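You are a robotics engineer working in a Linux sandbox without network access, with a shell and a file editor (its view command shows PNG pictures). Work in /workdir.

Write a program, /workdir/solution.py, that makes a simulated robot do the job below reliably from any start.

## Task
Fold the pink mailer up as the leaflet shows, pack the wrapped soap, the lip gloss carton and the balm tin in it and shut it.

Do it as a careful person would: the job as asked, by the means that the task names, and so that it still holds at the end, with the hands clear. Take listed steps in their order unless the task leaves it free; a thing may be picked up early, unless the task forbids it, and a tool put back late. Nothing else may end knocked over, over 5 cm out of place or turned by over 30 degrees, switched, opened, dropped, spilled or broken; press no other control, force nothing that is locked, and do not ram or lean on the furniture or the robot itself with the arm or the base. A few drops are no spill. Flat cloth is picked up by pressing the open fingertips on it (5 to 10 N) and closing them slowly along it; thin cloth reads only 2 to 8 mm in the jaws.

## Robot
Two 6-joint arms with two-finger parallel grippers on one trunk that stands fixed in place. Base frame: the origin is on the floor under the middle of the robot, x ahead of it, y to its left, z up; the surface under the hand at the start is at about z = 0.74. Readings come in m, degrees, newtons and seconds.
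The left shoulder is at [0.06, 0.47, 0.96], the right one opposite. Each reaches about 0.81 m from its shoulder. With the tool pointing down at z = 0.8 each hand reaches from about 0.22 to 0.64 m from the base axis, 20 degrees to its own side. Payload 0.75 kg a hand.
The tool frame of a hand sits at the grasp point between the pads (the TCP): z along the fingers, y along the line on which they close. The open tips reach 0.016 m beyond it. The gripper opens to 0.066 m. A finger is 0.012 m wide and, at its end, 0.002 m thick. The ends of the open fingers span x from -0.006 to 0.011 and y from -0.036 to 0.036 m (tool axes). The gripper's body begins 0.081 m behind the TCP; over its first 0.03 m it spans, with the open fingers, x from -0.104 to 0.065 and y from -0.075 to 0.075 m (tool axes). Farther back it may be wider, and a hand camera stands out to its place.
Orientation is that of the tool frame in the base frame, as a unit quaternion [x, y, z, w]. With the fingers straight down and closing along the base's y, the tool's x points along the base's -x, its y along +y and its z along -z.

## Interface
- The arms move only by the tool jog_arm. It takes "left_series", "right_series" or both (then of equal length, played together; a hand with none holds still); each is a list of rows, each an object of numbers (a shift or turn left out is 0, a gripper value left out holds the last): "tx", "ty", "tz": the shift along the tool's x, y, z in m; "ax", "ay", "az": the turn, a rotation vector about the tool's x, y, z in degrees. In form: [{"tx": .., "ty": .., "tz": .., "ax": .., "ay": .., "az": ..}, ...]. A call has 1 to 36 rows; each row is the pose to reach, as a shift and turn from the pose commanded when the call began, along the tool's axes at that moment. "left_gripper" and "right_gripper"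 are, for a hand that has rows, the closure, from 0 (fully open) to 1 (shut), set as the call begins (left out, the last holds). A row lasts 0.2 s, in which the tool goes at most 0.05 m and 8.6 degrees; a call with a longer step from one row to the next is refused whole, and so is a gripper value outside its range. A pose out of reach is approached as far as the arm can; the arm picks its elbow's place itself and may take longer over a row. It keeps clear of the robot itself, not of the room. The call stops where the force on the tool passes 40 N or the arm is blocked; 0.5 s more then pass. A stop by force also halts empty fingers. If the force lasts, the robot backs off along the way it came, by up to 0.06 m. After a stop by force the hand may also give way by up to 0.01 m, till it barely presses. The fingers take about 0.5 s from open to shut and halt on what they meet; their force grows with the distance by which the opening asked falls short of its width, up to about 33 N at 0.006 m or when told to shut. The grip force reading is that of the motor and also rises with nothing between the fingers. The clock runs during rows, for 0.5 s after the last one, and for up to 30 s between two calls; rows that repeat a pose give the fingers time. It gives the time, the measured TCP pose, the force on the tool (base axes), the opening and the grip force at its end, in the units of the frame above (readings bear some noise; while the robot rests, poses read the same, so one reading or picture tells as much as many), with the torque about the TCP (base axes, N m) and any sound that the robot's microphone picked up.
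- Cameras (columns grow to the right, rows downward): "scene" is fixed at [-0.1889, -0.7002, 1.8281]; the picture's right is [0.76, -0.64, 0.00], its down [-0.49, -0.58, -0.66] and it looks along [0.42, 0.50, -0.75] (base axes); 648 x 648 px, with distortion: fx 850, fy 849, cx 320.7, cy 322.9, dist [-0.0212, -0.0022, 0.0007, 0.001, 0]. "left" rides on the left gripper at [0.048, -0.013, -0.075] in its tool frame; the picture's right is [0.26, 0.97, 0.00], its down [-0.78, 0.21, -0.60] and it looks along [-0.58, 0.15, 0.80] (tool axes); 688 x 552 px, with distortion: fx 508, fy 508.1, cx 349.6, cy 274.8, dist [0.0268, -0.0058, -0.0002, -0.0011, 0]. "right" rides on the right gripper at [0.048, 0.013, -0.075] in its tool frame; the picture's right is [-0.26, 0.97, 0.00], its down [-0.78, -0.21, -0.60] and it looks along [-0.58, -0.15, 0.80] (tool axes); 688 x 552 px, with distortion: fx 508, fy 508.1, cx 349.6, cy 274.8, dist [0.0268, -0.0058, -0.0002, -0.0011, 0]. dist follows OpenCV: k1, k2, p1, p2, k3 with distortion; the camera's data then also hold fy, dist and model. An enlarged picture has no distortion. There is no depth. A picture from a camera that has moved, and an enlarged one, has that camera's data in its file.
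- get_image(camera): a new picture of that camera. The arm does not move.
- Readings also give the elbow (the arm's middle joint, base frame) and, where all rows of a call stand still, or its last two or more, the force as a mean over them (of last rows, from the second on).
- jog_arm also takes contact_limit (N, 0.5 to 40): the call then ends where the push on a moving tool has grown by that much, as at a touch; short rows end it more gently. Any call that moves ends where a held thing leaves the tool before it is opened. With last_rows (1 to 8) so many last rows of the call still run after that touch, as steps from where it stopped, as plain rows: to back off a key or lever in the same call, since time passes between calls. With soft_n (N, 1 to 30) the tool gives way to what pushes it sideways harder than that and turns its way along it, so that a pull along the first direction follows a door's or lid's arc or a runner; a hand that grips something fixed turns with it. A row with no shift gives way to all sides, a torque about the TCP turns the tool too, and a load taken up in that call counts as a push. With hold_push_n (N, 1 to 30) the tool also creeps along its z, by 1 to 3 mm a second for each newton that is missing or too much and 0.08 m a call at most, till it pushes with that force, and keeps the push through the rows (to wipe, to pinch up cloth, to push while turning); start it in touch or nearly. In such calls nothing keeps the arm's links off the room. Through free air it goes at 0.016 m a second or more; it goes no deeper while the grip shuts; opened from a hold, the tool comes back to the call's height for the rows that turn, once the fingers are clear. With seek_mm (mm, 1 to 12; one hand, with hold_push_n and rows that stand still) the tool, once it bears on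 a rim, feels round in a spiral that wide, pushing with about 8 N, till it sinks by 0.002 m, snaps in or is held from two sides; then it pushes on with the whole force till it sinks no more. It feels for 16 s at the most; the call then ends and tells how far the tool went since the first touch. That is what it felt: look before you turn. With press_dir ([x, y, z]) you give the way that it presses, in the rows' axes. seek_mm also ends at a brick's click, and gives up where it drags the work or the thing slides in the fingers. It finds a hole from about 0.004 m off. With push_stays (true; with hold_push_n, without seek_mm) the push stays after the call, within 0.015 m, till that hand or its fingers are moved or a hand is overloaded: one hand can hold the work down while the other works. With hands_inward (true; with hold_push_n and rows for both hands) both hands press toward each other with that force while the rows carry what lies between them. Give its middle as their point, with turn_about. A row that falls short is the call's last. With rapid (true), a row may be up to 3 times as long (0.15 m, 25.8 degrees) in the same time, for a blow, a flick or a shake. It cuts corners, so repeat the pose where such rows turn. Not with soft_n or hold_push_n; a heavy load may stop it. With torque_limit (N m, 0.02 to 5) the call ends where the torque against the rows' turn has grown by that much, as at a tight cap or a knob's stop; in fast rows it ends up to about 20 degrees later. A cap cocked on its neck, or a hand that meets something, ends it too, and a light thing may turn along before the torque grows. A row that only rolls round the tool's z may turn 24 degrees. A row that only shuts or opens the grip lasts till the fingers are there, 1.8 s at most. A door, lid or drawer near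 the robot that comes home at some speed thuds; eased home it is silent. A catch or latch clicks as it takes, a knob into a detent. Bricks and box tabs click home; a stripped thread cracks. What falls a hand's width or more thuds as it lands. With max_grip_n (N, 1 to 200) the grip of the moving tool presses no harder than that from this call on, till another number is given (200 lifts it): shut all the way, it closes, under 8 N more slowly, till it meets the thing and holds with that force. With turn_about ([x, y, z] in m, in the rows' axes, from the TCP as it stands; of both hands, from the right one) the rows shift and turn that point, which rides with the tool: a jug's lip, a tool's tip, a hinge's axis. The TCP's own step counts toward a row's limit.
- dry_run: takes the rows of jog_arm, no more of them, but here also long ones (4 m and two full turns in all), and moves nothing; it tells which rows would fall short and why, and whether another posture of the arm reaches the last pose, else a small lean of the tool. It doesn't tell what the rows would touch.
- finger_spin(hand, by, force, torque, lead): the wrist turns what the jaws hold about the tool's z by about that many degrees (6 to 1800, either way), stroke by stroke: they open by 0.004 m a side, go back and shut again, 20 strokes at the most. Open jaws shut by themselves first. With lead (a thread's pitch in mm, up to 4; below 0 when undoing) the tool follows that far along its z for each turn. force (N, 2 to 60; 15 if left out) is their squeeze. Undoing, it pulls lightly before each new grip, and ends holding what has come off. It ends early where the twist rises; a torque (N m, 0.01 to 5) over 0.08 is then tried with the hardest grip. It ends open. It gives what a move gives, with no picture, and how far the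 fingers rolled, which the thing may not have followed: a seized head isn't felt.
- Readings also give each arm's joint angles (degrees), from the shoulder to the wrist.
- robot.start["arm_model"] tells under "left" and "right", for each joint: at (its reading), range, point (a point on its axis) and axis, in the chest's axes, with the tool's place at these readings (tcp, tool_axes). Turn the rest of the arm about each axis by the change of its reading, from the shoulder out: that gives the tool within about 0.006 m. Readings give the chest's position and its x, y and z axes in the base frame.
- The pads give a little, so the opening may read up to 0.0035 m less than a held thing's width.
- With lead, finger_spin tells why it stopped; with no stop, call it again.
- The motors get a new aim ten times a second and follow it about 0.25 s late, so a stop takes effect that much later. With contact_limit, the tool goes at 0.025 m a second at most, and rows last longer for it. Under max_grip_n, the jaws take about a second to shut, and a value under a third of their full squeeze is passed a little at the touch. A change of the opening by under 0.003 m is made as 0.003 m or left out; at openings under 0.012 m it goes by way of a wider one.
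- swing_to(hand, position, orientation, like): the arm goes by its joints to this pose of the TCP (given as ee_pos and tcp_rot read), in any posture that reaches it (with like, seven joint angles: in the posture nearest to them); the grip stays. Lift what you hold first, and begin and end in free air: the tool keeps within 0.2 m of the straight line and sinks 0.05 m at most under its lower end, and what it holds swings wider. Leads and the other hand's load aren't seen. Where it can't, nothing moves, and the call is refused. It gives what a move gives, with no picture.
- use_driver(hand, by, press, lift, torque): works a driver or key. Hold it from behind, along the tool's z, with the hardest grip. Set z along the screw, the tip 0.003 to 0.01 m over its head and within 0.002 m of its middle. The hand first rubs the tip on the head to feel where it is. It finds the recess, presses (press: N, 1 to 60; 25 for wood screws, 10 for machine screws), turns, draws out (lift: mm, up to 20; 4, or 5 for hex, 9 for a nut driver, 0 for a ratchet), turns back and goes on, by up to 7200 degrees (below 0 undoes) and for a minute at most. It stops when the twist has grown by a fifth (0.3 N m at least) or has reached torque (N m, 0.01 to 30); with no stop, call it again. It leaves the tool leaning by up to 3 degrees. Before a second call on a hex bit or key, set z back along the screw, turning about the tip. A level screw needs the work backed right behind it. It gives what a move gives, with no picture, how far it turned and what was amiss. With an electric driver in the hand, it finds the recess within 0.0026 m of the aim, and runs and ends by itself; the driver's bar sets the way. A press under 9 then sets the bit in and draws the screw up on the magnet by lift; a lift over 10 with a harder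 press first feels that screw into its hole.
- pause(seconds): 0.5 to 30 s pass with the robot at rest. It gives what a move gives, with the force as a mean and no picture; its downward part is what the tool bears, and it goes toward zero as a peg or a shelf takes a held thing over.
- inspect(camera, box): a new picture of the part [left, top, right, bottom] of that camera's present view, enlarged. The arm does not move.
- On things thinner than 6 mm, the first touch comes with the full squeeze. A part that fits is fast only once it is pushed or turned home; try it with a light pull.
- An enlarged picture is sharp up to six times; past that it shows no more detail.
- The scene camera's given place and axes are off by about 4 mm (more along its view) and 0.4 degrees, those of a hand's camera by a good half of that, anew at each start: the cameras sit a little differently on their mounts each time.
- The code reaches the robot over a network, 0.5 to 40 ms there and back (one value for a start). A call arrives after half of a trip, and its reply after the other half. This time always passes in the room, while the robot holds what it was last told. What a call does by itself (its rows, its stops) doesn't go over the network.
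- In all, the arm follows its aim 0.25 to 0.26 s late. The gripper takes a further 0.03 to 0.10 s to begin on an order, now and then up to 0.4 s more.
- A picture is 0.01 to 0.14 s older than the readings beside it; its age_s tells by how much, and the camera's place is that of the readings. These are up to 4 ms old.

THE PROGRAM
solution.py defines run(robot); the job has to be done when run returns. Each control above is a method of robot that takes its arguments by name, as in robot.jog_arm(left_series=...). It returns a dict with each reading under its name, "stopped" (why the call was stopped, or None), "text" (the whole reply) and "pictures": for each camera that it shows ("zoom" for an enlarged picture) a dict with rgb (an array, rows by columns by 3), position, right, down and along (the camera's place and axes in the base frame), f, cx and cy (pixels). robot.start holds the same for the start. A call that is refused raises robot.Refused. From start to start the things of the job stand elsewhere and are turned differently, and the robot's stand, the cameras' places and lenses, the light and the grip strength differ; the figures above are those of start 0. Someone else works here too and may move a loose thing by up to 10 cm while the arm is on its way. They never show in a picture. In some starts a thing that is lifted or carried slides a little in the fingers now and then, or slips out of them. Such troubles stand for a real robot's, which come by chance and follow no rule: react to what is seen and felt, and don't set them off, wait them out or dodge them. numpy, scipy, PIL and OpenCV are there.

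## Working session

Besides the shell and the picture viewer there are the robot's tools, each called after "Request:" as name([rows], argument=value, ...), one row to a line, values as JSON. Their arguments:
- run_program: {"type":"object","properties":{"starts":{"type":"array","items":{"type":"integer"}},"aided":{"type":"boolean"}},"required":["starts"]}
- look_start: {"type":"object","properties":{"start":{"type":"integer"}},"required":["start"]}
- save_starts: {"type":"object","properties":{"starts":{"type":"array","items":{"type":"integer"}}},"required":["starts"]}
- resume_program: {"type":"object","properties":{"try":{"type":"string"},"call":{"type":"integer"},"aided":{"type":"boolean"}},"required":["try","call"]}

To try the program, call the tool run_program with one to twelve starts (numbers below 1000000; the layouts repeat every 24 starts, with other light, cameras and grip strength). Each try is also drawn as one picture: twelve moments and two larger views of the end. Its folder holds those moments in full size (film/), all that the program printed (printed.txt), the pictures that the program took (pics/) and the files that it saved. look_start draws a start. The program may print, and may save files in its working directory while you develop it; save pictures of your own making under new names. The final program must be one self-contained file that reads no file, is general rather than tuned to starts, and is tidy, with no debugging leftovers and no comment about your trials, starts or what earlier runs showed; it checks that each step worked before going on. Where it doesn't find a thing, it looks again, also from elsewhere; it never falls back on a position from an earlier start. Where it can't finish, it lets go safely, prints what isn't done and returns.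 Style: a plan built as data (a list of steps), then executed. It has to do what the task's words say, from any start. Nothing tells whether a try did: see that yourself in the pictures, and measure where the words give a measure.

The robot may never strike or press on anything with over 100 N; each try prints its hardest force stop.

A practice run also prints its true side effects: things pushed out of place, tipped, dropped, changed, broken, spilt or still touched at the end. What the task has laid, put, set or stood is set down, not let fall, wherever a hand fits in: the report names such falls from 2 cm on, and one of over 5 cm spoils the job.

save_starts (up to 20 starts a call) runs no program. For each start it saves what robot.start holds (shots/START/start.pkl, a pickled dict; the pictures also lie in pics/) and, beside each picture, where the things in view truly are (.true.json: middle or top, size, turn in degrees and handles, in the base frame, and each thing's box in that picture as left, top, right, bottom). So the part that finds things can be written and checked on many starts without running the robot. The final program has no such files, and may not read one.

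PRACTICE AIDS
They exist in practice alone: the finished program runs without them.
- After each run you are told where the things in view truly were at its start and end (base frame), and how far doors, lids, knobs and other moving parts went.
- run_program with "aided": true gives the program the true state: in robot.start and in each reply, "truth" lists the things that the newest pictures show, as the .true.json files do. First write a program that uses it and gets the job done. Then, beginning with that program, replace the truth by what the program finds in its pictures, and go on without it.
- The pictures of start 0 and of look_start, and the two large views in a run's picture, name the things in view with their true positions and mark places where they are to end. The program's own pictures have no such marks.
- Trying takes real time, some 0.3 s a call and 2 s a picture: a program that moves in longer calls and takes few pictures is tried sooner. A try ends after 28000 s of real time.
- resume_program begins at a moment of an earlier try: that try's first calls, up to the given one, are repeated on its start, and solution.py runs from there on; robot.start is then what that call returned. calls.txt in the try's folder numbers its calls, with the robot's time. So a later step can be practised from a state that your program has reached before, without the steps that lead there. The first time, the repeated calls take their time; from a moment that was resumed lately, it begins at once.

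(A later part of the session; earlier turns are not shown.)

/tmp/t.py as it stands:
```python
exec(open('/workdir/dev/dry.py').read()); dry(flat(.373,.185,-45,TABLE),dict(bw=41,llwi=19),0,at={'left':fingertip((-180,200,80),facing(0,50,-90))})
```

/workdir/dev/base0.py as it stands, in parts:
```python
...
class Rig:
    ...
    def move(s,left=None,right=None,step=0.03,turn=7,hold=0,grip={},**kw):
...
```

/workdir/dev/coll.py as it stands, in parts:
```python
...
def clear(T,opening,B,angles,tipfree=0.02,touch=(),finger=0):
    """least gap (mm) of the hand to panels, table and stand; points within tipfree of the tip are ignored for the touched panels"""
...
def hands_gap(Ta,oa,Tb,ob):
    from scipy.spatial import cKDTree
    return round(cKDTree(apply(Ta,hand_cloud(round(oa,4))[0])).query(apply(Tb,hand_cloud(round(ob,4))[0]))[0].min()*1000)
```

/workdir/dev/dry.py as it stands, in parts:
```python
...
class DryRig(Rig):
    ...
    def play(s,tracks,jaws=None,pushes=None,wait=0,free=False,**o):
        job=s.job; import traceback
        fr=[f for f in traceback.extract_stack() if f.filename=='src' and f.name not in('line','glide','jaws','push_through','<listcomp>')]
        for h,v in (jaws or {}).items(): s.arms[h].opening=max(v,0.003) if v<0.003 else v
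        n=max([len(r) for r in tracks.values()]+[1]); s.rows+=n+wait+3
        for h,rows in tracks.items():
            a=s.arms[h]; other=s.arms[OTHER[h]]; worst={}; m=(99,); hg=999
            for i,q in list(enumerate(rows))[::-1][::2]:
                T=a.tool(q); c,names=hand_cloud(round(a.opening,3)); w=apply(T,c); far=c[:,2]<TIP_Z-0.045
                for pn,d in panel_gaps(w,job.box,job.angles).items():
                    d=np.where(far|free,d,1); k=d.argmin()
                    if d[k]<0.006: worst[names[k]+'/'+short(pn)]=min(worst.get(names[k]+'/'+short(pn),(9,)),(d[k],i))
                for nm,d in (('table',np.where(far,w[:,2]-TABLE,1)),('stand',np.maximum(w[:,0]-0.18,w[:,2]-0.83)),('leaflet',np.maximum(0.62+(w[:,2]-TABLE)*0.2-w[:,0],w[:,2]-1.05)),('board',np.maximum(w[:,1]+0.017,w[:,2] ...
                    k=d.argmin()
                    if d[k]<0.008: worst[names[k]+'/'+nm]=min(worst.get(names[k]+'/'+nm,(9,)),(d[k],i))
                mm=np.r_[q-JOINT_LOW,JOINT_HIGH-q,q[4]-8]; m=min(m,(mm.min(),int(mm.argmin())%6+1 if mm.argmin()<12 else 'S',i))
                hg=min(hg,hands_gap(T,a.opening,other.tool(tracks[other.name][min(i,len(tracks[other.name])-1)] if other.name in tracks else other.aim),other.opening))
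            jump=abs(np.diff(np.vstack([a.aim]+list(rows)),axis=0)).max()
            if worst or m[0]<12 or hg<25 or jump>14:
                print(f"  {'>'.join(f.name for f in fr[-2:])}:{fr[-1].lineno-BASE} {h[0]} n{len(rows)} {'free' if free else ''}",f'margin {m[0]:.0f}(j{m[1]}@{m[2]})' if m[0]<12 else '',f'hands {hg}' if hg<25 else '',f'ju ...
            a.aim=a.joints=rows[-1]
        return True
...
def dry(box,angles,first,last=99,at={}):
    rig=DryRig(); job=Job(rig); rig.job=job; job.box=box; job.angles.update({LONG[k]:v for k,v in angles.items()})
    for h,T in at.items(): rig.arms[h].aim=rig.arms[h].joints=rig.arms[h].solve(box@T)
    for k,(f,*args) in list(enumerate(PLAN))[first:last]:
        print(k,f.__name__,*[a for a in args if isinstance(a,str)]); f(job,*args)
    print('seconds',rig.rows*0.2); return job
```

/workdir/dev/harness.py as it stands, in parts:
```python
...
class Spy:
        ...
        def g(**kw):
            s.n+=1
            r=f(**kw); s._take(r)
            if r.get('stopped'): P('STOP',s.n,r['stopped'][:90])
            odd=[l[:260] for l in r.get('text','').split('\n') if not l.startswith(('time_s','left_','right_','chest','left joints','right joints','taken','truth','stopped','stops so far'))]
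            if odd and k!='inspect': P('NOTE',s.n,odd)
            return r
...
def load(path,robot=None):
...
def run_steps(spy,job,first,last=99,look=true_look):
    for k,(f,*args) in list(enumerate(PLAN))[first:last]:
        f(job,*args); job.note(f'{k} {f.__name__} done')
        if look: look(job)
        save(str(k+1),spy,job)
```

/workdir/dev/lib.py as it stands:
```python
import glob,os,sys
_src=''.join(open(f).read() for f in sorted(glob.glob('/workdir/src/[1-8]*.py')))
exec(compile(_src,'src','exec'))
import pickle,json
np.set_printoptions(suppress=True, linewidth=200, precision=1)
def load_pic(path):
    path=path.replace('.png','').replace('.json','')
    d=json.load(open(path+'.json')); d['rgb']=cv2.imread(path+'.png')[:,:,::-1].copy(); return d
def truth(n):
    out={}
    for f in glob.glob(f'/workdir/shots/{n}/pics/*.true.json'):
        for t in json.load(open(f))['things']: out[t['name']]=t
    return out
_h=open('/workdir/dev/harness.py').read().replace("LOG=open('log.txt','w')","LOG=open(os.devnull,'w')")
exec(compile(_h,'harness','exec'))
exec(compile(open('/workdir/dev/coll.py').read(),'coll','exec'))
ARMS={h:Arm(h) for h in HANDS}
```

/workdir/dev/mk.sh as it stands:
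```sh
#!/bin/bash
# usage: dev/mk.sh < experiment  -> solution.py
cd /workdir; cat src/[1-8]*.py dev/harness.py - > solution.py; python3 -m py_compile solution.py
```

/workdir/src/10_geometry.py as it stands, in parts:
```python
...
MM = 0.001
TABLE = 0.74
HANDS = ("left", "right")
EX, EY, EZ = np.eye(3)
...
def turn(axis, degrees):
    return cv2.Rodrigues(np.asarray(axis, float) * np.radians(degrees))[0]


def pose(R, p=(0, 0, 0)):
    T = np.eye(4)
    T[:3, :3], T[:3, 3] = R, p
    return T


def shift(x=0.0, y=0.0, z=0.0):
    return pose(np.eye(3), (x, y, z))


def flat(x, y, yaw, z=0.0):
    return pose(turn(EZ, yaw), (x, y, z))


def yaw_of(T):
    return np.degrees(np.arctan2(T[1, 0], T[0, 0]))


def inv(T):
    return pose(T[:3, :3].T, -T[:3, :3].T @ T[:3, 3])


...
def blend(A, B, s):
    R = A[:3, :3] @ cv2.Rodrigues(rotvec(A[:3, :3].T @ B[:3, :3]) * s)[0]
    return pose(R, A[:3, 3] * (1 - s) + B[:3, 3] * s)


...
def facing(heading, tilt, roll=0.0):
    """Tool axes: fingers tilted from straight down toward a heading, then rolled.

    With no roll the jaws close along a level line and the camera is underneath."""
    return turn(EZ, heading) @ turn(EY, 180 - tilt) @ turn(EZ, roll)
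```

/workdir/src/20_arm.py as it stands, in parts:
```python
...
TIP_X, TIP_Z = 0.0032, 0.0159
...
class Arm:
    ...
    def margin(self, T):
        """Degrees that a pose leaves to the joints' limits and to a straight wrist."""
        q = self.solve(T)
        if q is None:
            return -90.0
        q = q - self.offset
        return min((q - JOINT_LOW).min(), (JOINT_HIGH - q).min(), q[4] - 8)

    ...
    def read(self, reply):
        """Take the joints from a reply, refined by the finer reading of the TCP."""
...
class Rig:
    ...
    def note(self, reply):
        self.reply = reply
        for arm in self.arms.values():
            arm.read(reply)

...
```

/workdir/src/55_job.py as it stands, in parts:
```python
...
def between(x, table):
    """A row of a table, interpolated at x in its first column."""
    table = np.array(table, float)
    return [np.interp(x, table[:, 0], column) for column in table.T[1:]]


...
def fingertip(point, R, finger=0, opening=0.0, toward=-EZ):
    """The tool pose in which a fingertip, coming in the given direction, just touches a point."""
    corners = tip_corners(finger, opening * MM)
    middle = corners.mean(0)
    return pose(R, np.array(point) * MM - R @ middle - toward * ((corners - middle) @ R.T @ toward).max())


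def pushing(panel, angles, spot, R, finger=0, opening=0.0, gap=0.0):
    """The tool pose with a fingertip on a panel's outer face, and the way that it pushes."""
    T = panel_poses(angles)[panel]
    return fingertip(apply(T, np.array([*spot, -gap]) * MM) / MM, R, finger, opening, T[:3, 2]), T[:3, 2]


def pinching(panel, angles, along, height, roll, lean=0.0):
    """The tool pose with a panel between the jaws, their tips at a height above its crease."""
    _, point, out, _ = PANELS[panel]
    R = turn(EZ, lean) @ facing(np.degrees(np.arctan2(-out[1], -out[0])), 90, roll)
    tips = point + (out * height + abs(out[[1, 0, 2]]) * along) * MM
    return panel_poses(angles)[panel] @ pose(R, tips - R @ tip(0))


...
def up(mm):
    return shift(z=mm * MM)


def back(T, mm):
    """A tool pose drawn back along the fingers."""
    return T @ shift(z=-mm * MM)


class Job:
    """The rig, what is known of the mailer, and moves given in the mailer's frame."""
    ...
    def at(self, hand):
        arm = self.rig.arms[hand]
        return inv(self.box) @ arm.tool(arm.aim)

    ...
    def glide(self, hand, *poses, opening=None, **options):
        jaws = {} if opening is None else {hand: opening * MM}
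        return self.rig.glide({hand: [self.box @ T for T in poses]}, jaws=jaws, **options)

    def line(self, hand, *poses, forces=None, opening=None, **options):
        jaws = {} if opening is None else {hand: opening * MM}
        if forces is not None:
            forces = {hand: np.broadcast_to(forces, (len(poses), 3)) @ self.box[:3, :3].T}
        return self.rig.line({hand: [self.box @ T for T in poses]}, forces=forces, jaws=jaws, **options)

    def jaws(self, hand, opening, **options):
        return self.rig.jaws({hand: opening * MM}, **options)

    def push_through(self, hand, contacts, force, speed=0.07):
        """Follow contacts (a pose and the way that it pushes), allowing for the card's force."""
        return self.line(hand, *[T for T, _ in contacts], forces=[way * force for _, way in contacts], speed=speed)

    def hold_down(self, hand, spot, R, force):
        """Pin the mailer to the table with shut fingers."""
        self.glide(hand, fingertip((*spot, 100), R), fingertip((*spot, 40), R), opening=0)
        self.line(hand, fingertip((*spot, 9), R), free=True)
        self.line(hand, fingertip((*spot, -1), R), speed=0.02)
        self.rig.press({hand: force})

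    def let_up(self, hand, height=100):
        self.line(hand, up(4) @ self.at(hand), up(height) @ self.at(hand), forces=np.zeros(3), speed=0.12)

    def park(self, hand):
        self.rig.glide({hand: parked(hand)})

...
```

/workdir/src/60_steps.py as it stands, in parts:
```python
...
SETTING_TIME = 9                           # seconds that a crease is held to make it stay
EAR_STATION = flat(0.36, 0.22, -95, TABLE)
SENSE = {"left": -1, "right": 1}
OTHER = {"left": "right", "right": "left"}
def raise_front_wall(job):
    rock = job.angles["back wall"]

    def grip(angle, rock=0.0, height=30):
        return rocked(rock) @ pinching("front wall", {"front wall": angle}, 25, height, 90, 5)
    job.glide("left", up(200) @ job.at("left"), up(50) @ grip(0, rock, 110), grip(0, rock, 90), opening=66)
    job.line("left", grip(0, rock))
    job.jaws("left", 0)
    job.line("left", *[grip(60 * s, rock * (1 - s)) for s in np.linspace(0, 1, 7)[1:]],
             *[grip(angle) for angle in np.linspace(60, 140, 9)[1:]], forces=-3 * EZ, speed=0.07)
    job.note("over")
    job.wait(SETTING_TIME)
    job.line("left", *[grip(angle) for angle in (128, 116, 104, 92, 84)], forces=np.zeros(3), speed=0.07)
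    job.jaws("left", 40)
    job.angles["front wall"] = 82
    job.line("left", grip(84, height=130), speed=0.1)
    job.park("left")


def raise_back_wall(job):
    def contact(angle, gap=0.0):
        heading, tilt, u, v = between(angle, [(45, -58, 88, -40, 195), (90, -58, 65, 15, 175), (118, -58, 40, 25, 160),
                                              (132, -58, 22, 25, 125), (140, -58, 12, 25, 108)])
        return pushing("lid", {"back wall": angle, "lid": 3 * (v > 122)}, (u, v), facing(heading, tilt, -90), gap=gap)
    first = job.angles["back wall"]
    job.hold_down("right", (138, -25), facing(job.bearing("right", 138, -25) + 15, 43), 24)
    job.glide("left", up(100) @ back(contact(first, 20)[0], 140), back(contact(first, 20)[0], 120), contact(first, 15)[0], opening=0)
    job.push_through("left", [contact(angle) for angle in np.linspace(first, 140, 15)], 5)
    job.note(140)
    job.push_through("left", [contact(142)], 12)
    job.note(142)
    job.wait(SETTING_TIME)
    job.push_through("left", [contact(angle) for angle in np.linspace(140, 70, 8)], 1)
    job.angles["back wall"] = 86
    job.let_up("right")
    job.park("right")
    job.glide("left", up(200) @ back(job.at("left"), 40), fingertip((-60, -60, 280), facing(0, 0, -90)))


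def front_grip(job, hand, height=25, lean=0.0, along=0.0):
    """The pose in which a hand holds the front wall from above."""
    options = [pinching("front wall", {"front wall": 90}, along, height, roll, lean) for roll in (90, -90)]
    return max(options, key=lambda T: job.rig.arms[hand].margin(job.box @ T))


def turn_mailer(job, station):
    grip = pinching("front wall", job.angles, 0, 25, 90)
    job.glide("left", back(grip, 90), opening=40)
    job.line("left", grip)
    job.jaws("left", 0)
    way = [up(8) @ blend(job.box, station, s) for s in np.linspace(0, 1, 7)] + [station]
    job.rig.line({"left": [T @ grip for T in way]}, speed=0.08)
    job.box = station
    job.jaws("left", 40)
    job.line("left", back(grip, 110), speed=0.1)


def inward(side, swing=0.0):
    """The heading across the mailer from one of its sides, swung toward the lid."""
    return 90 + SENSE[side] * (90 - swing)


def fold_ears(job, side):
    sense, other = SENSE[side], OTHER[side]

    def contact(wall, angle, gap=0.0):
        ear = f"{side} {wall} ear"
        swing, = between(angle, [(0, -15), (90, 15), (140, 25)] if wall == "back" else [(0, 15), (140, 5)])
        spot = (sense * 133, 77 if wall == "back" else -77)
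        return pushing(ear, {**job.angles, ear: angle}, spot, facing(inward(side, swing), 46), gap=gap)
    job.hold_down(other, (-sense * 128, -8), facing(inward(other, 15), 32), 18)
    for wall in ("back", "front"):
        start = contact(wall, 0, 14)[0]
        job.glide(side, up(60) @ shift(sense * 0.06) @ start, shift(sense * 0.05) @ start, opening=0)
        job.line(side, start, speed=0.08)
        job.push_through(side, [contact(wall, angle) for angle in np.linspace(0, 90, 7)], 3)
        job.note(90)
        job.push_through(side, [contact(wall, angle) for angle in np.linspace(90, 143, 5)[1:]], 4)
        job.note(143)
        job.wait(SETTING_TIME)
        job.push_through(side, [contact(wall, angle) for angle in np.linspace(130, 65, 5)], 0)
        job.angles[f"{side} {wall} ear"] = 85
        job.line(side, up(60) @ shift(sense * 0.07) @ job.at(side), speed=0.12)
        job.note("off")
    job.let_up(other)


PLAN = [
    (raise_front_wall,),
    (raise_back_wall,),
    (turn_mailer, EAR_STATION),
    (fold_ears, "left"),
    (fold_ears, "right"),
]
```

```bash
cd /workdir; python3 - <<'E'
s=open('src/60_steps.py').read()
s=s.replace("EAR_STATION = flat(0.36, 0.22, -95, TABLE)",'''TURNING_PLACE = (0.37, 0.25)
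EAR_STATION = {"left": flat(0.40, 0.22, -95, TABLE), "right": flat(0.39, 0.22, 88, TABLE)}''')
a=s.index("def front_grip"); b=s.index("def inward")
s=s[:a]+'''def turn_mailer(job, station):
    start, arm = job.box, job.rig.arms["left"]
    options = []
    for roll in (90, -90):
        grip = pinching("front wall", job.angles, 0, 25, roll)
        for change in (yaw_of(station) - yaw_of(start)) % 360 - np.array([0, 360]):
            way = [flat(*TURNING_PLACE, yaw_of(start) + change * s, TABLE + 0.008) for s in np.linspace(0, 1, 13)]
            way = [up(8) @ start, *way, up(8) @ station, station]
            options.append((min(25, *[arm.margin(T @ grip) for T in way]) - abs(change) / 60, grip, way))
    _, grip, way = max(options, key=lambda option: option[0])
    job.glide("left", up(130) @ back(grip, 90), back(grip, 90), opening=40)
    job.line("left", grip)
    job.jaws("left", 0)
    job.rig.line({"left": [T @ grip for T in way]}, speed=0.08)
    job.box = station
    job.jaws("left", 40)
    job.line("left", back(grip, 70), up(110) @ back(grip, 70), speed=0.12)


'''+s[b:]
s=s.replace('''    sense, other = SENSE[side], OTHER[side]
''','''    sense = SENSE[side]
''')
s=s.replace("facing(inward(side, swing), 46)","facing(inward(side, swing), 44, 90 * sense)")
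s=s.replace('''job.hold_down(other, (-sense * 128, -8), facing(inward(other, 15), 32), 18)''','''job.hold_down("right", (-sense * 140, -8), facing(inward(OTHER[side], 0), 32), 18)''')
a=s.index('    for wall in ("back", "front"):'); b=s.index("PLAN = [")
s=s[:a]+s[a:b].replace("(side, ",'("left", ').replace("job.at(side)",'job.at("left")').replace("job.let_up(other)",'job.let_up("right")\n    job.park("right")').replace('''        job.glide("left", up(60) @ shift(sense * 0.06) @ start,''','''        job.glide("left", up(200 if wall == "back" else 60) @ shift(sense * 0.08) @ start,''')+'''PLAN = [
    (raise_front_wall,),
    (raise_back_wall,),
    (turn_mailer, EAR_STATION["right"]),
    (fold_ears, "right"),
    (turn_mailer, EAR_STATION["left"]),
    (fold_ears, "left"),
]
'''
open('src/60_steps.py','w').write(s)
E
python3 /tmp/t.py | tail -n +10
```

```text
2 turn_mailer
  turn_mailer:62 l n21     f1/l=0@16 motor/tuf=0@12 cam/rlwi=0@18 f-1/l=0@12 rail/rlwi=2@12 stalk/l=0@10 stalk/tuf=0@10 block/rlwi=1@8 block/l=0@8 block/tuf=4@8
3 fold_ears right
  fold_ears>hold_down:-11 r n3 free margin 11(j2@2)   f-1/low=6@2
  fold_ears>hold_down:-10 r n3  margin 10(j2@2)   
  fold_ears:84 l n30 free    block/stand=6@29
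  fold_ears:85 l n3     rail/rlwi=5@2 block/stand=5@2
  fold_ears:86 l n7     rail/rlwi=0@2
  fold_ears:88 l n4     cam/rfe=5@1
  fold_ears:91 l n5     cam/rfe=4@0
  fold_ears:88 l n4     c-1/rfe=3@3 block/rlwi=0@3
  fold_ears:91 l n5     block/rlwi=0@0
  fold_ears>let_up:-6 r n5  margin 10(j2@0)   
4 turn_mailer
  turn_mailer:62 l n32     f-1/l=0@17 stalk/tuf=0@31 block/llwi=0@23 f1/l=0@23 motor/tuf=0@17 cam/rlwi=0@27 rail/llwi=0@17 cam/l=0@13 cam/llwi=2@15
5 fold_ears left
  fold_ears>hold_down:-11 r n3 free    f-1/row=6@2
  fold_ears>hold_down:-10 r n3  margin 12(j2@2)   
  fold_ears:84 l n25 free    block/leaflet=3@22
  fold_ears:85 l n3     block/leaflet=5@0
  fold_ears:86 l n7     rail/llwi=1@4
  fold_ears:88 l n4     cam/lfe=5@1
  fold_ears:91 l n5     rail/llwi=4@4 cam/lfe=4@0
  fold_ears:88 l n4     c1/lfe=3@3 block/llwi=0@3
  fold_ears:91 l n5     block/llwi=3@0
seconds 173.0
```

```bash
cd /workdir; python3 - <<'E'
s=open('src/60_steps.py').read()
s=s.replace("facing(inward(side, swing), 44, 90 * sense)","facing(inward(side, swing), tilt, -90 * sense)")
s=s.replace('''        swing, = between(angle, [(0, -15), (90, 15), (140, 25)] if wall == "back" else [(0, 15), (140, 5)])
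        spot = (sense * 133, 77 if wall == "back" else -77)
''','''        swing, = between(angle, [(0, -8), (90, 10), (140, 15)] if wall == "back" else [(0, 10), (140, 0)])
        tilt, height = between(angle, [(25, 55, 30), (70, 46, 20)])
        spot = (sense * 136, (59.5 + height) * (1 if wall == "back" else -1))
''')
s=s.replace("(-sense * 140, -8), facing(inward(OTHER[side], 0), 32)","(-sense * 145, -8), facing(inward(OTHER[side], 0), 32)")
open('src/60_steps.py','w').write(s)
E
python3 /tmp/t.py | tail -n +10 | grep -v turn_mailer:;  dev/mk.sh <<'E'
def run(robot):
    spy,rig=load('033_start9/ck_rocked.pkl',robot); job=Job(rig); job.box=rig.C@flat(0.3728,0.1848,-45,TABLE); job.angles['back wall']=41
    job.park('right')
    run_steps(spy,job,0)
E
```

```text
2 turn_mailer
3 fold_ears right
  fold_ears>hold_down:-11 r n3 free margin 12(j2@2)   f-1/low=6@2
  fold_ears>hold_down:-10 r n3  margin 11(j2@2)   
  fold_ears:89 l n4     cam/rlwi=0@1
  fold_ears:92 l n5     cam/rlwi=0@0
  fold_ears:89 l n4     c1/rfe=4@3
  fold_ears>let_up:-6 r n5  margin 11(j2@0)   
4 turn_mailer
5 fold_ears left
  fold_ears>hold_down:-11 r n3 free    f-1/row=6@2
  fold_ears:89 l n4     cam/llwi=0@3
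  fold_ears:92 l n5     cam/llwi=0@0
  fold_ears:89 l n4     c-1/lfe=4@3
seconds 178.60000000000002
```

Request:
resume_program(try="033_start9", call=92, aided=true)

```text
start 9: the program ran to its end; ended at 453 s after 85 calls; force stops 0; side effects: none; picture: runs/037_start9/film.png
truly, at the start (base frame, m): pink mailer middle [0.357, 0.155, 0.741], turned -78.0 degrees; wrapped soap middle [0.314, -0.269, 0.755], turned 53.0 degrees; pink mailer inside top [0.361, 0.156, 0.743], turned -78.0 degrees; lip gloss carton middle [0.381, -0.32, 0.755], turned 53.0 degrees; balm tin middle [0.445, -0.369, 0.754], turned 53.0 degrees; project board middle [0.381, -0.32, 0.743], turned 53.0 degrees; pink mailer right front ear middle [0.294, 0.023, 0.741], turned to -0.0 degrees (shut 90.0, open 0.0); pink mailer front wall middle [0.269, 0.136, 0.741], turned to 0.0 degrees (shut 90.0, open 0.0); pink mailer right outer wall middle [0.384, 0.033, 0.741], turned to -0.0 degrees (shut 90.0, open 0.0); pink mailer right wall top middle [0.391, -0.001, 0.741], turned to 0.0 degrees (shut 90.0, open 0.0); pink mailer right inner wall middle [0.398, -0.034, 0.741], turned to 0.0 degrees (shut 90.0, open 0.0); pink mailer right back ear middle [0.469, 0.061, 0.741], turned to 0.0 degrees (shut 90.0, open 0.0); pink mailer back wall middle [0.446, 0.174, 0.741], turned to -0.0 degrees (shut 90.0, open 0.0); pink mailer left front ear middle [0.245, 0.25, 0.741], turned to -0.0 degrees (shut 90.0, open 0.0); pink mailer left outer wall middle [0.331, 0.277, 0.741], turned to -0.0 degrees (shut 90.0, open 0.0); pink mailer left wall top middle [0.323, 0.312, 0.741], turned to 0.0 degrees (shut 90.0, open 0.0)
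truly, at the end (base frame, m): pink mailer middle [0.399, 0.226, 0.742], turned -95.0 degrees; wrapped soap middle [0.314, -0.269, 0.755], turned 53.0 degrees; pink mailer inside top [0.403, 0.226, 0.743], turned -95.0 degrees; lip gloss carton middle [0.381, -0.32, 0.755], turned 53.0 degrees; balm tin middle [0.445, -0.369, 0.754], turned 53.0 degrees; pink mailer left inner wall middle [0.415, 0.419, 0.742], turned to -0.0 degrees (shut 90.0, open 0.0); pink mailer left wall top middle [0.412, 0.385, 0.742], turned to 1.0 degrees (shut 90.0, open 0.0); pink mailer left front ear middle [0.364, 0.319, 0.778], turned to 91.0 degrees (shut 90.0, open 0.0); pink mailer left outer wall middle [0.409, 0.351, 0.742], turned to 0.0 degrees (shut 90.0, open 0.0); pink mailer left back ear middle [0.447, 0.313, 0.777], turned to 87.9 degrees (shut 90.0, open 0.0); pink mailer left lid wing middle [0.488, 0.323, 0.861], turned to 19.0 degrees (shut 90.0, open 0.0); pink mailer front wall middle [0.331, 0.232, 0.771], turned to 72.8 degrees (shut 90.0, open 0.0); pink mailer lid middle [0.487, 0.219, 0.858], turned to 0.4 degrees (shut 90.0, open 0.0); pink mailer back wall middle [0.465, 0.22, 0.772], turned to 75.7 degrees (shut 90.0, open 0.0); pink mailer tuck flap middle [0.507, 0.217, 0.941], turned to 0.1 degrees (shut 90.0, open 0.0); project board middle [0.381, -0.32, 0.743], turned 53.0 degrees
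truly, parts that move: pink mailer right front ear turns from 90 (shut) to 0 (open) degrees: -0 at the start, -4 to 153.8 on the way, 91.2 at the end; pink mailer front wall turns from 90 (shut) to 0 (open) degrees: 0 at the start, 0 to 137.9 on the way, 72.8 at the end; pink mailer right outer wall turns from 90 (shut) to 0 (open) degrees: -0 at the start, -0.6 to 0.5 on the way, -0 at the end; pink mailer right wall top turns from 90 (shut) to 0 (open) degrees: 0 at the start, 0 to 1.3 on the way, 1 at the end; pink mailer right inner wall turns from 90 (shut) to 0 (open) degrees: 0 at the start, 0 to 0.4 on the way, 0.4 at the end; pink mailer right back ear turns from 90 (shut) to 0 (open) degrees: 0 at the start, -28.7 to 146.1 on the way, 86.7 at the end; pink mailer back wall turns from 90 (shut) to 0 (open) degrees: -0 at the start, -0 to 148.4 on the way, 75.7 at the end; pink mailer left front ear turns from 90 (shut) to 0 (open) degrees: -0 at the start, -4.5 to 153.5 on the way, 91 at the end
#98 over l:m[1 0 1] op2 r:m[-0 -5 -1] op0 box(1,2,-0,z1,t0) bw=41 fw=137 lfe=-2 rwto=1
#103 0 raise_front_wall done l:m[-0 -0 -1] op40 r:m[-0 -5 -0] op0 box(-0,-1,-0,z0,t0) llwi=19
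CK 1 104
#110 140 l:m[ 3 -3  8] op0 r:m[-1 -0 -1] op0 box(-5,9,-3,z0,t0) bw=140 fw=70 l=2 rbe=-6 rfe=3
#111 142 l:m[ 3 -3  6] op0 r:m[-1 -0 -1] op0 box(-5,9,-3,z0,t0) bw=143 rbe=-11
#116 1 raise_back_wall done l:m[-0 -0 -1] op0 r:m[ 0 -4 -1] op0 box(-5,5,-4,z1,t0) bw=87 l=0 lbe=-13 rlwi=-1
CK 2 117
#124 2 turn_mailer done l:m[-1  1  0] op40 r:m[-4  4 -0] op0 box(2,2,-1,z0,t0) bw=85 rbe=-13
CK 3 125
#133 90 l:m[-1  1  1] op0 r:m[ 1 -0 -0] op0 box(3,-1,1,z1,t0) lwto=2 rbe=94 row=-0
#134 143 l:m[-1  3  0] op0 r:m[ 1 -0 -0] op0 box(3,-1,1,z1,t0) bw=77 rbe=146
#137 off l:m[ 0 -0 -1] op0 r:m[ 1  0 -0] op0 box(3,0,1,z1,t0) rbe=87
#140 90 l:m[-1 -0  1] op0 r:m[ 1  0 -0] op0 box(3,0,1,z1,t0) fw=82 rfe=97
#141 143 l:m[-1 -1 -0] op0 r:m[ 1  0 -0] op0 box(3,0,1,z1,t0) fw=72 rfe=151
#144 off l:m[-0  0 -1] op0 r:m[ 1  0 -0] op0 box(3,0,1,z1,t0) rfe=91
#146 3 fold_ears done l:m[ 1 -1  2] op0 r:m[-3  2 -1] op0 box(1,1,-0,z1,t0) 
CK 4 147
#154 4 turn_mailer done l:m[ 1  0 -1] op40 r:m[ 4 -3 -0] op0 box(-3,-3,-1,z0,t0) 
CK 5 155
#163 90 l:m[ 2 -1 -0] op0 r:m[-1 -1 -1] op0 box(-2,0,-0,z1,t0) lbe=94
#164 143 l:m[1 0 0] op0 r:m[-1 -1 -1] op0 box(-2,0,-0,z1,t0) bw=76 lbe=146
#167 off l:m[ 0 -0 -1] op0 r:m[-1 -1 -1] op0 box(-2,0,-0,z1,t0) lbe=88
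#170 90 l:m[ 1 -0 -1] op0 r:m[-1 -1 -1] op0 box(-2,0,-0,z1,t0) fw=83 lfe=94
#171 143 l:m[ 1 -2 -1] op0 r:m[-1 -1 -1] op0 box(-2,0,-0,z1,t0) fw=73 lfe=150
#174 off l:m[ 0 -0 -1] op0 r:m[-1 -1 -1] op0 box(-2,0,-0,z1,t0) lfe=91
#176 5 fold_ears done l:m[-1  1  1] op0 r:m[ 2 -1 -1] op0 box(1,-0,-0,z1,t0) 
CK 6 177
```

View /workdir/runs/037_start9/film.png

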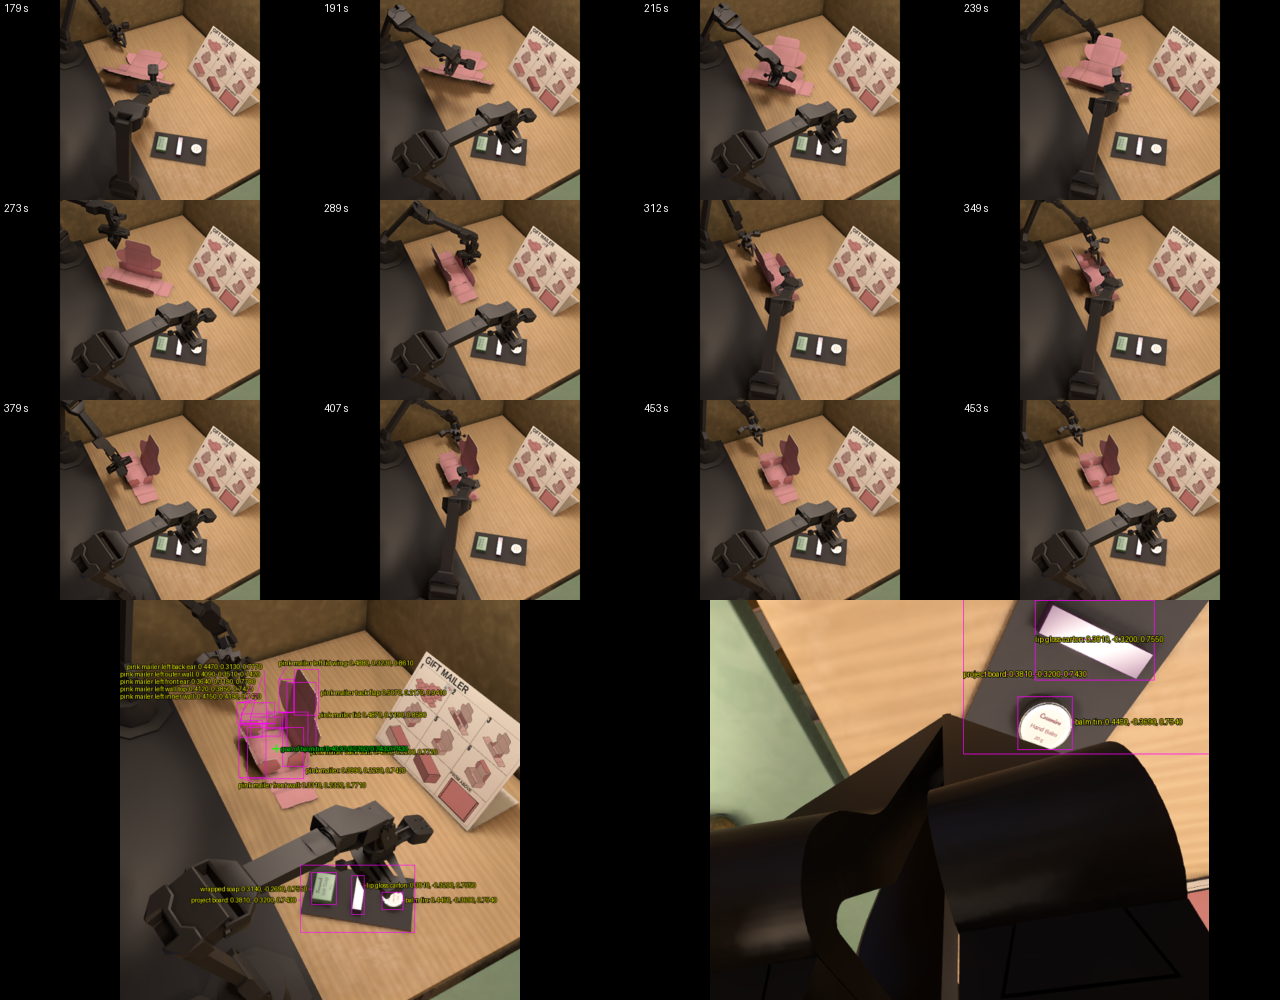

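```bash
cd /workdir
python3 - <<'E'
s=open('src/60_steps.py').read()
a=s.index("PLAN = [")
s=s[:a]+'''def side_angles(side, outer, roll=0.0):
    return {f"{side} outer wall": outer, f"{side} wall top": min(0.6 * roll, 90), f"{side} inner wall": roll - min(0.6 * roll, 90)}


def roll_side(job, side, station):
    sense, holder = SENSE[side], OTHER[side]

    def grip(angle):
        return pinching("front wall", {"front wall": angle}, -sense * 8, 25, 90 * sense, 30 * sense)

    def contact(outer, roll=0.0, opening=0.0, gap=0.0):
        tilt, = between(outer + roll, [(0, 46), (45, 62), (90, 32), (135, 18), (180, 8)])
        R = facing(inward(side), tilt, -90 * sense)
        return pushing(f"{side} inner wall", side_angles(side, outer, roll), (sense * 207, -12), R,
                       int(np.sign(-sense * R[0, 1])), opening, gap)

    def astride(opening, height):
        return pose(facing(inward(side), 0, -90 * sense), np.array([sense * (96.5 - opening / 2), -12, height + TIP_Z / MM]) * MM)
    first = job.angles["front wall"]
    job.glide(holder, up(100) @ back(grip(first), 90), back(grip(first), 90), opening=40)
    job.line(holder, grip(first))
    job.jaws(holder, 0)
    job.line(holder, up(55) @ grip(first))
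    job.note("lifted")
    under = contact(9)[0]
    job.glide(side, up(120) @ shift(sense * 0.06) @ under, up(10) @ shift(sense * 0.05) @ under, opening=0)
    job.line(side, under)
    job.move({holder: [up(20) @ grip(first), grip(first), grip(90)], side: [under, contact(14)[0], contact(14)[0]]},
             forces={holder: [0 * EZ, -8 * EZ, -18 * EZ]})
    job.note("down")
    job.push_through(side, [contact(angle) for angle in np.linspace(20, 50, 4)], 2.5)
    job.note(50)
    job.push_through(side, [contact(angle) for angle in np.linspace(60, 90, 4)], 2.5)
    job.note(90)
    if station is not None:
        held = {hand: job.at(hand) for hand in HANDS}
        job.line(holder, held[holder], forces=-10 * EZ)
        way = [inv(job.box) @ blend(job.box, station, s) for s in (0.25, 0.5, 0.75, 1)]
        job.move({hand: [T @ held[hand] for T in way] for hand in HANDS})
        job.box = station
        job.line(holder, held[holder], forces=-18 * EZ)
        job.note("moved")
    for opening in (22, 44, 66):
        job.line(side, contact(90, opening / 4, opening)[0], opening=opening)
    job.note("open")
    for rolls in ((30, 45, 60), (75, 90, 100)):
        job.push_through(side, [contact(90, roll, 66) for roll in rolls], 6)
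        job.note(rolls[-1])
    for opening, height in ((52, 45), (46, 24), (36, 20), (26, 18), (16, 18), (11, 18)):
        job.line(side, astride(opening, height), opening=opening * (opening > 11), forces=np.zeros(3), wait=1)
        job.note(opening)
    job.jaws(side, 30)
    job.note("let go")
    job.line(side, astride(11, 130), speed=0.1)


'''+s[a:].replace('''    (fold_ears, "left"),
''','''    (fold_ears, "left"),
    (roll_side, "right", ROLL_STATION),
    (roll_side, "left", None),
''')
s=s.replace("SENSE = {","ROLL_STATION = flat(0.37, 0.11, -92, TABLE)\nSENSE = {")
open('src/60_steps.py','w').write(s)
s=open('src/55_job.py').read()
a=s.index("    def line(self, hand,"); b=s.index("    def jaws(self")
s=s[:a]+'''    def move(self, ways, forces=None, **options):
        forces = {hand: np.broadcast_to(rows, (len(ways[hand]), 3)) @ self.box[:3, :3].T for hand, rows in (forces or {}).items()}
        return self.rig.line({hand: [self.box @ T for T in way] for hand, way in ways.items()}, forces=forces, **options)

    def line(self, hand, *poses, forces=None, opening=None, **options):
        jaws = {} if opening is None else {hand: opening * MM}
        return self.move({hand: poses}, None if forces is None else {hand: forces}, jaws=jaws, **options)

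'''+s[b:]
open('src/55_job.py','w').write(s)
s=open('dev/dry.py').read()
s=s.replace("'push_through','<listcomp>'","'push_through','move','<listcomp>'")
open('dev/dry.py','w').write(s)
E
cat > /tmp/t.py <<'E'
exec(open('/workdir/dev/dry.py').read()); dry(EAR_STATION['left'],dict(bw=85,fw=80,llwi=19,lfe=90,lbe=90,rfe=90,rbe=90),6)
E
python3 /tmp/t.py; grep -n "" src/60_steps.py | sed -n '108,150p' | cut -c1-70
```

```text
6 roll_side right
  roll_side:126 r n29 free margin 4(j6@22)   f1/board=-2@28
  roll_side:127 r n5     rail/board=-11@4 f1/board=-4@0
  roll_side:128 l n8     f-1/fw=0@7 c1/fw=3@5
  roll_side:128 r n8     rail/board=-11@3
  roll_side:131 r n7     rail/board=2@0
  roll_side:133 r n8  margin -8(j6@1) hands 1 jump 344 
  roll_side:137 l n1   hands 1  f-1/fw=0@0
  roll_side:139 l n12   hands 1  f1/fw=4@7 f1/rfe=0@5 f-1/fw=0@1 c1/rfe=2@3
  roll_side:139 r n12   hands 1  
  roll_side:141 l n1   hands 1  f-1/fw=0@0
  roll_side:144 r n1   hands 1  
  roll_side:144 r n1   hands 1  
  roll_side:144 r n1   hands 1  
  roll_side:147 r n3   hands 0  
  roll_side:147 r n3   hands 1  
  roll_side:150 r n2  margin 5(j2@1) hands 0  
  roll_side:150 r n2  margin 5(j2@1) hands 1  
  roll_side:150 r n1  margin 6(j2@0) hands 1  
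  roll_side:150 r n1  margin 7(j2@0) hands 0  
  roll_side:150 r n1  margin 9(j2@0) hands 1  
  roll_side:150 r n1  margin 9(j2@0) hands 0  f-1/rfe=5@0
  roll_side:154 r n6   hands 0  
7 roll_side left
108:    def grip(angle):
109:        return pinching("front wall", {"front wall": angle}, -sens
110:
111:    def contact(outer, roll=0.0, opening=0.0, gap=0.0):
112:        tilt, = between(outer + roll, [(0, 46), (45, 62), (90, 32)
113:        R = facing(inward(side), tilt, -90 * sense)
114:        return pushing(f"{side} inner wall", side_angles(side, out
115:                       int(np.sign(-sense * R[0, 1])), opening, ga
116:
117:    def astride(opening, height):
118:        return pose(facing(inward(side), 0, -90 * sense), np.array
119:    first = job.angles["front wall"]
120:    job.glide(holder, up(100) @ back(grip(first), 90), back(grip(f
121:    job.line(holder, grip(first))
122:    job.jaws(holder, 0)
123:    job.line(holder, up(55) @ grip(first))
124:    job.note("lifted")
125:    under = contact(9)[0]
126:    job.glide(side, up(120) @ shift(sense * 0.06) @ under, up(10) 
127:    job.line(side, under)
128:    job.move({holder: [up(20) @ grip(first), grip(first), grip(90)
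129:             forces={holder: [0 * EZ, -8 * EZ, -18 * EZ]})
130:    job.note("down")
131:    job.push_through(side, [contact(angle) for angle in np.linspac
132:    job.note(50)
133:    job.push_through(side, [contact(angle) for angle in np.linspac
134:    job.note(90)
135:    if station is not None:
136:        held = {hand: job.at(hand) for hand in HANDS}
137:        job.line(holder, held[holder], forces=-10 * EZ)
138:        way = [inv(job.box) @ blend(job.box, station, s) for s in 
139:        job.move({hand: [T @ held[hand] for T in way] for hand in 
140:        job.box = station
141:        job.line(holder, held[holder], forces=-18 * EZ)
142:        job.note("moved")
143:    for opening in (22, 44, 66):
144:        job.line(side, contact(90, opening / 4, opening)[0], openi
145:    job.note("open")
146:    for rolls in ((30, 45, 60), (75, 90, 100)):
147:        job.push_through(side, [contact(90, roll, 66) for roll in 
148:        job.note(rolls[-1])
149:    for opening, height in ((52, 45), (46, 24), (36, 20), (26, 18)
150:        job.line(side, astride(opening, height), opening=opening *Traceback (most recent call last):
  File "/tmp/t.py", line 1, in <module>
    exec(open('/workdir/dev/dry.py').read()); dry(EAR_STATION['left'],dict(bw=85,fw=80,llwi=19,lfe=90,lbe=90,rfe=90,rbe=90),6)
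                                              ~~~^^^^^^^^^^^^^^^^^^^^^^^^^^^^^^^^^^^^^^^^^^^^^^^^^^^^^^^^^^^^^^^^^^^^^^^^^^^^^
  File "<string>", line 36, in dry
  File "src", line 915, in roll_side
  File "src", line 764, in glide
  File "src", line 335, in glide
  File "src", line 309, in reach
Trouble: a pose is out of the right hand's reach
```

```bash
cd /workdir; cat > /tmp/s.py <<'E'
exec(open('/workdir/dev/lib.py').read())
A0={'front wall':90,'back wall':87,'left lid wing':19,**{f'{s} {w} ear':90 for s in HANDS for w in('front','back')}}
def keys(side,wr,v):
    sense=SENSE[side]
    def contact(outer, roll=0.0, opening=0.0):
        tilt, = between(outer + roll, [(0, 46), (45, 55), (90, 32), (135, 18), (180, 8)])
        R = facing(inward(side), tilt, wr)
        return pushing(f"{side} inner wall", side_angles(side, outer, roll), (sense * 207, v), R, int(np.sign(-sense * R[0, 1])), opening)[0],opening,side_angles(side, outer, roll)
    def astride(opening, height):
        return pose(facing(inward(side), 0, wr), np.array([sense * (96.5 - opening / 2), v, height + TIP_Z / MM]) * MM),opening,side_angles(side,90,180)
    return [contact(14),contact(45),contact(70),contact(90),contact(90,45,66),contact(90,90,66),astride(46,24),astride(11,18)]
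for side,B in (('right',flat(.37,.11,-92,TABLE)),('left',flat(.37,.11,-92,TABLE))):
    h=OTHER[side]; sense=SENSE[side]; print(side)
    for wr in(90,-90):
        for v in(-12,10):
            K=keys(side,wr,v)
            print(' worker',wr,v,[round(ARMS[side].margin(B@T)) for T,o,a in K],min(clear(B@T,o*MM,B,{**A0,**a},0.055,'all') for T,o,a in K[2:]),'camera v',np.sign(K[-1][0][1,0]))
            for hr in(90,-90):
              for along,lean in((0,0),(0,30),(30,0),(30,30),(0,45),(20,45),(50,15)):
                G=pinching('front wall',{'front wall':90},-sense*along,25,hr,lean*sense)
                if G[0,2]*sense<0: G=pinching('front wall',{'front wall':90},-sense*along,25,hr,-lean*sense)
                m=ARMS[h].margin(B@G); c=clear(B@G,0.003,B,{**A0,**side_angles(h,90*(h=='right'),180*(h=='right'))},0.05,('front wall',)); g=min(hands_gap(B@G,0.003,B@T,o*MM) for T,o,a in K[3:])
                if m>8 and g>8 and c[0]>5: print('     holder',hr,along,lean,'m',round(m),c,'gap',g)
E
python3 /tmp/s.py
```

```text
right
 worker 90 -12 [29, 32, 23, 30, 28, 17, 5, 9] (np.float64(0.0), 'block/l') camera v -1.0
     holder -90 50 15 m 21 (np.float64(6.4), 'f-1/lfe') gap 10
 worker 90 10 [29, 32, 25, 33, 26, 14, 0, 6] (np.float64(0.0), 'stalk/l') camera v -1.0
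     holder 90 50 15 m 22 (np.float64(8.4), 'f-1/fw') gap 15
     holder -90 50 15 m 21 (np.float64(6.4), 'f-1/lfe') gap 19
 worker -90 -12 [29, 31, -16, 15, 29, 18, 5, 9] (np.float64(10.2), 'cam/l') camera v 1.0
     holder -90 50 15 m 21 (np.float64(6.4), 'f-1/lfe') gap 9
 worker -90 10 [29, 27, -17, 14, 26, 15, 0, 6] (np.float64(0.0), 'cam/l') camera v 1.0
     holder 90 50 15 m 22 (np.float64(8.4), 'f-1/fw') gap 18
     holder -90 50 15 m 21 (np.float64(6.4), 'f-1/lfe') gap 21
left
 worker 90 -12 [37, 41, 16, -8, -3, 14, 24, 22] (np.float64(0.0), 'cam/llwi') camera v 1.0
 worker 90 10 [35, 38, 15, -9, -4, 12, 22, 20] (np.float64(0.0), 'cam/l') camera v 1.0
     holder -90 50 15 m 17 (np.float64(7.4), 'f-1/riw') gap 17
 worker -90 -12 [37, 43, 41, 35, 34, 37, 37, 35] (np.float64(0.0), 'block/l') camera v -1.0
 worker -90 10 [35, 41, 42, 37, 36, 39, 35, 36] (np.float64(0.0), 'stalk/l') camera v -1.0
     holder -90 50 15 m 17 (np.float64(7.4), 'f-1/riw') gap 15
```

```bash
cd /workdir; cat > /tmp/s.py <<'E'
exec(open('/workdir/dev/lib.py').read())
A0={'front wall':90,'back wall':87,'left lid wing':19,**{f'{s} {w} ear':90 for s in HANDS for w in('front','back')}}
def keys(side,wr,v,ln,t90):
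    sense=SENSE[side]
    def contact(outer, roll=0.0, opening=0.0):
        tilt,l = between(outer + roll, [(0, 46,0), (45, 58,0), (90, 45,ln), (135, 35,ln), (180, t90,ln)])
        R = turn(EX,l)@facing(inward(side), tilt, wr)
        return pushing(f"{side} inner wall", side_angles(side, outer, roll), (sense * 207, v), R, int(np.sign(-sense * R[0, 1])), opening)[0],opening,side_angles(side, outer, roll)
    def astride(opening, height):
        R=turn(EX,ln)@facing(inward(side), 0, wr)
        return fingertip((sense * (96.5 - opening / 2), v, height),R),opening,side_angles(side,90,180)
    return [contact(14),contact(45),contact(70),contact(90),contact(90,45,66),contact(90,90,60),astride(46,24),astride(11,18)]
for side,B in (('right',flat(.37,.11,-92,TABLE)),('left',flat(.37,.11,-92,TABLE))):
    h=OTHER[side]; sense=SENSE[side]; print(side); wr=90*sense
    for v,ln,t90 in((-10,25,15),(-5,30,15),(0,35,15)):
            K=keys(side,wr,v,ln,t90)
            print(' worker',wr,v,ln,[round(ARMS[side].margin(B@T)) for T,o,a in K],[clear(B@T,o*MM,B,{**A0,**a},0.02,'all') for T,o,a in K[3:]].__str__().replace('np.float64',''))
            for hr in(90,-90):
              for along,lean in((20,15),(20,30),(35,0),(35,15),(35,25),(50,0)):
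                G=pinching('front wall',{'front wall':90},-sense*along,30,hr,lean*sense)
                if G[0,2]*sense<0: G=pinching('front wall',{'front wall':90},-sense*along,30,hr,-lean*sense)
                m=ARMS[h].margin(B@G); c=clear(B@G,0.003,B,{**A0,**side_angles(h,90*(h=='right'),180*(h=='right'))},0.05,('front wall',)); g=[hands_gap(B@G,0.003,B@T,o*MM) for T,o,a in K[3:7]]
                if m>8 and min(g[:3])>10 and c[0]>5 and ln==30: print('     holder',hr,along,lean,'m',round(m),c,'gap',g)
E
python3 /tmp/s.py
```

```text
right
 worker 90 -10 25 [30, 35, 16, 0, -1, 27, 13, 16] [((9.6), 'f1/riw'), ((15.9), 'f1/riw'), ((16.0), 'f1/riw'), ((2.9), 'f-1/row'), ((1.4), 'c1/fw')]
 worker 90 -5 30 [30, 35, 15, 0, -3, 26, 13, 16] [((9.6), 'f1/riw'), ((15.0), 'f1/riw'), ((14.7), 'f1/riw'), ((2.9), 'f-1/row'), ((0.6), 'c1/fw')]
     holder -90 35 15 m 23 (np.float64(11.3), 'f1/fw') gap [96, 65, 24, 2]
     holder -90 35 25 m 18 (np.float64(5.8), 'f1/fw') gap [114, 83, 40, 11]
     holder -90 50 0 m 24 (np.float64(18.9), 'f1/fw') gap [86, 54, 12, 2]
 worker 90 0 35 [30, 35, 15, -10, 0, 26, 13, 16] [((9.6), 'f1/riw'), ((14.0), 'f1/riw'), ((13.4), 'f1/riw'), ((2.4), 'c1/fw'), ((0.0), 'c1/fw')]
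left
 worker -90 -10 25 [36, 41, 37, 26, 13, 2, 19, 16] [((9.6), 'f-1/liw'), ((15.9), 'f-1/liw'), ((16.0), 'f-1/liw'), ((2.9), 'f1/low'), ((1.4), 'c-1/fw')]
 worker -90 -5 30 [36, 41, 37, 26, 13, 1, 19, 17] [((9.6), 'f-1/liw'), ((15.0), 'f-1/liw'), ((14.7), 'f-1/liw'), ((2.9), 'f1/low'), ((0.6), 'c-1/fw')]
     holder 90 20 15 m 10 (np.float64(11.3), 'f-1/fw') gap [82, 50, 11, 2]
     holder 90 35 15 m 11 (np.float64(11.3), 'f-1/fw') gap [96, 65, 24, 3]
     holder 90 35 25 m 21 (np.float64(5.8), 'f-1/fw') gap [114, 83, 40, 12]
 worker -90 0 35 [35, 40, 37, 27, 15, 5, 21, 19] [((9.6), 'f-1/liw'), ((14.0), 'f-1/liw'), ((13.4), 'f-1/liw'), ((2.4), 'c-1/fw'), ((0.0), 'c-1/fw')]
```

```bash
cd /workdir; cat > /tmp/s.py <<'E'
exec(open('/workdir/dev/lib.py').read())
A0={'front wall':90,'back wall':87,'left lid wing':19,**{f'{s} {w} ear':90 for s in HANDS for w in('front','back')}}
def keys(side,wr,v,tab):
    sense=SENSE[side]
    def contact(outer, roll=0.0, opening=0.0):
        tilt,l = between(outer + roll, tab)
        R = turn(EX,l)@facing(inward(side), tilt, wr)
        return pushing(f"{side} inner wall", side_angles(side, outer, roll), (sense * 207, v), R, int(np.sign(-sense * R[0, 1])), opening)[0],opening,side_angles(side, outer, roll)
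    def astride(opening, height):
        R=turn(EX,tab[-1][2])@facing(inward(side), 0, wr)
        return fingertip((sense * (96.5 - opening / 2), v, height),R),opening,side_angles(side,90,180)
    return [contact(14),contact(45),contact(70),contact(90),contact(90,22,66),contact(90,45,66),contact(90,68,66),contact(90,90,60),astride(46,24),astride(11,18)]
tab=[(0,46,0),(45,55,0),(90,36,0),(135,22,10),(180,12,23)]
for side in HANDS:
    h=OTHER[side]; sense=SENSE[side]; print(side); wr=90*sense
    K=keys(side,wr,-8,tab); B=flat(.37,.11,-92,TABLE)
    print([clear(B@T,o*MM,B,{**A0,**a},0.02,'all') for T,o,a in K[3:]].__str__().replace('np.float64',''))
    G=pinching('front wall',{'front wall':90},-sense*35,30,-90*sense,-22*sense); print(G[:3,2],[hands_gap(B@G,0.003,B@T,o*MM) for T,o,a in K[3:]])
    for x in(.35,.39):
      for yaw in(-105,-92,-80,-68):
        B=flat(x,.11,yaw,TABLE); print(' ',x,yaw,[round(ARMS[side].margin(B@T)) for T,o,a in K],round(ARMS[h].margin(B@G)))
E
python3 /tmp/s.py
```

```text
left
[((6.6), 'f-1/liw'), ((11.4), 'f-1/liw'), ((15.2), 'f-1/liw'), ((13.7), 'block/tuf'), ((13.9), 'block/tuf'), ((2.9), 'f1/low'), ((1.9), 'f-1/liw')]
[-0.4  0.  -0.9] [107, 89, 70, 53, 33, 6, 24]
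  0.35 -105 [31, 37, 46, 45, 37, 27, 16, 5, 12, 10] -7
  0.35 -92 [38, 40, 41, 34, 26, 18, 10, 8, 19, 17] 15
  0.35 -80 [25, 24, 30, 23, 16, 12, 10, 14, 26, 23] 21
  0.35 -68 [11, 11, 20, 11, 5, 9, 15, 22, 33, 30] 19
  0.39 -105 [27, 32, 41, 44, 40, 31, 19, 9, 13, 11] -2
  0.39 -92 [35, 41, 43, 38, 30, 22, 13, 9, 19, 17] 18
  0.39 -80 [33, 33, 33, 27, 19, 15, 12, 14, 26, 24] 17
  0.39 -68 [19, 19, 21, 15, 9, 11, 15, 21, 33, 31] 14
right
[((6.6), 'f1/riw'), ((11.4), 'f1/riw'), ((15.2), 'f1/riw'), ((13.7), 'block/tuf'), ((13.6), 'block/tuf'), ((2.9), 'f-1/row'), ((1.9), 'f1/riw')]
[ 0.4  0.  -0.9] [107, 89, 70, 54, 33, 6, 24]
  0.35 -105 [21, 24, 6, 14, 17, 28, 30, 24, 11, 14] 24
  0.35 -92 [29, 31, 21, 25, 23, 28, 30, 26, 15, 17] 16
  0.35 -80 [28, 32, 35, 33, 33, 31, 29, 27, 17, 19] 10
  0.35 -68 [18, 23, 27, 25, 27, 27, 27, 26, 17, 19] 6
  0.39 -105 [23, 24, 9, 18, 20, 30, 27, 21, 7, 11] 29
  0.39 -92 [29, 32, 25, 30, 28, 30, 27, 23, 11, 14] 21
  0.39 -80 [24, 28, 31, 28, 28, 27, 25, 23, 13, 15] 14
  0.39 -68 [13, 17, 21, 19, 21, 21, 22, 22, 13, 15] 9
```

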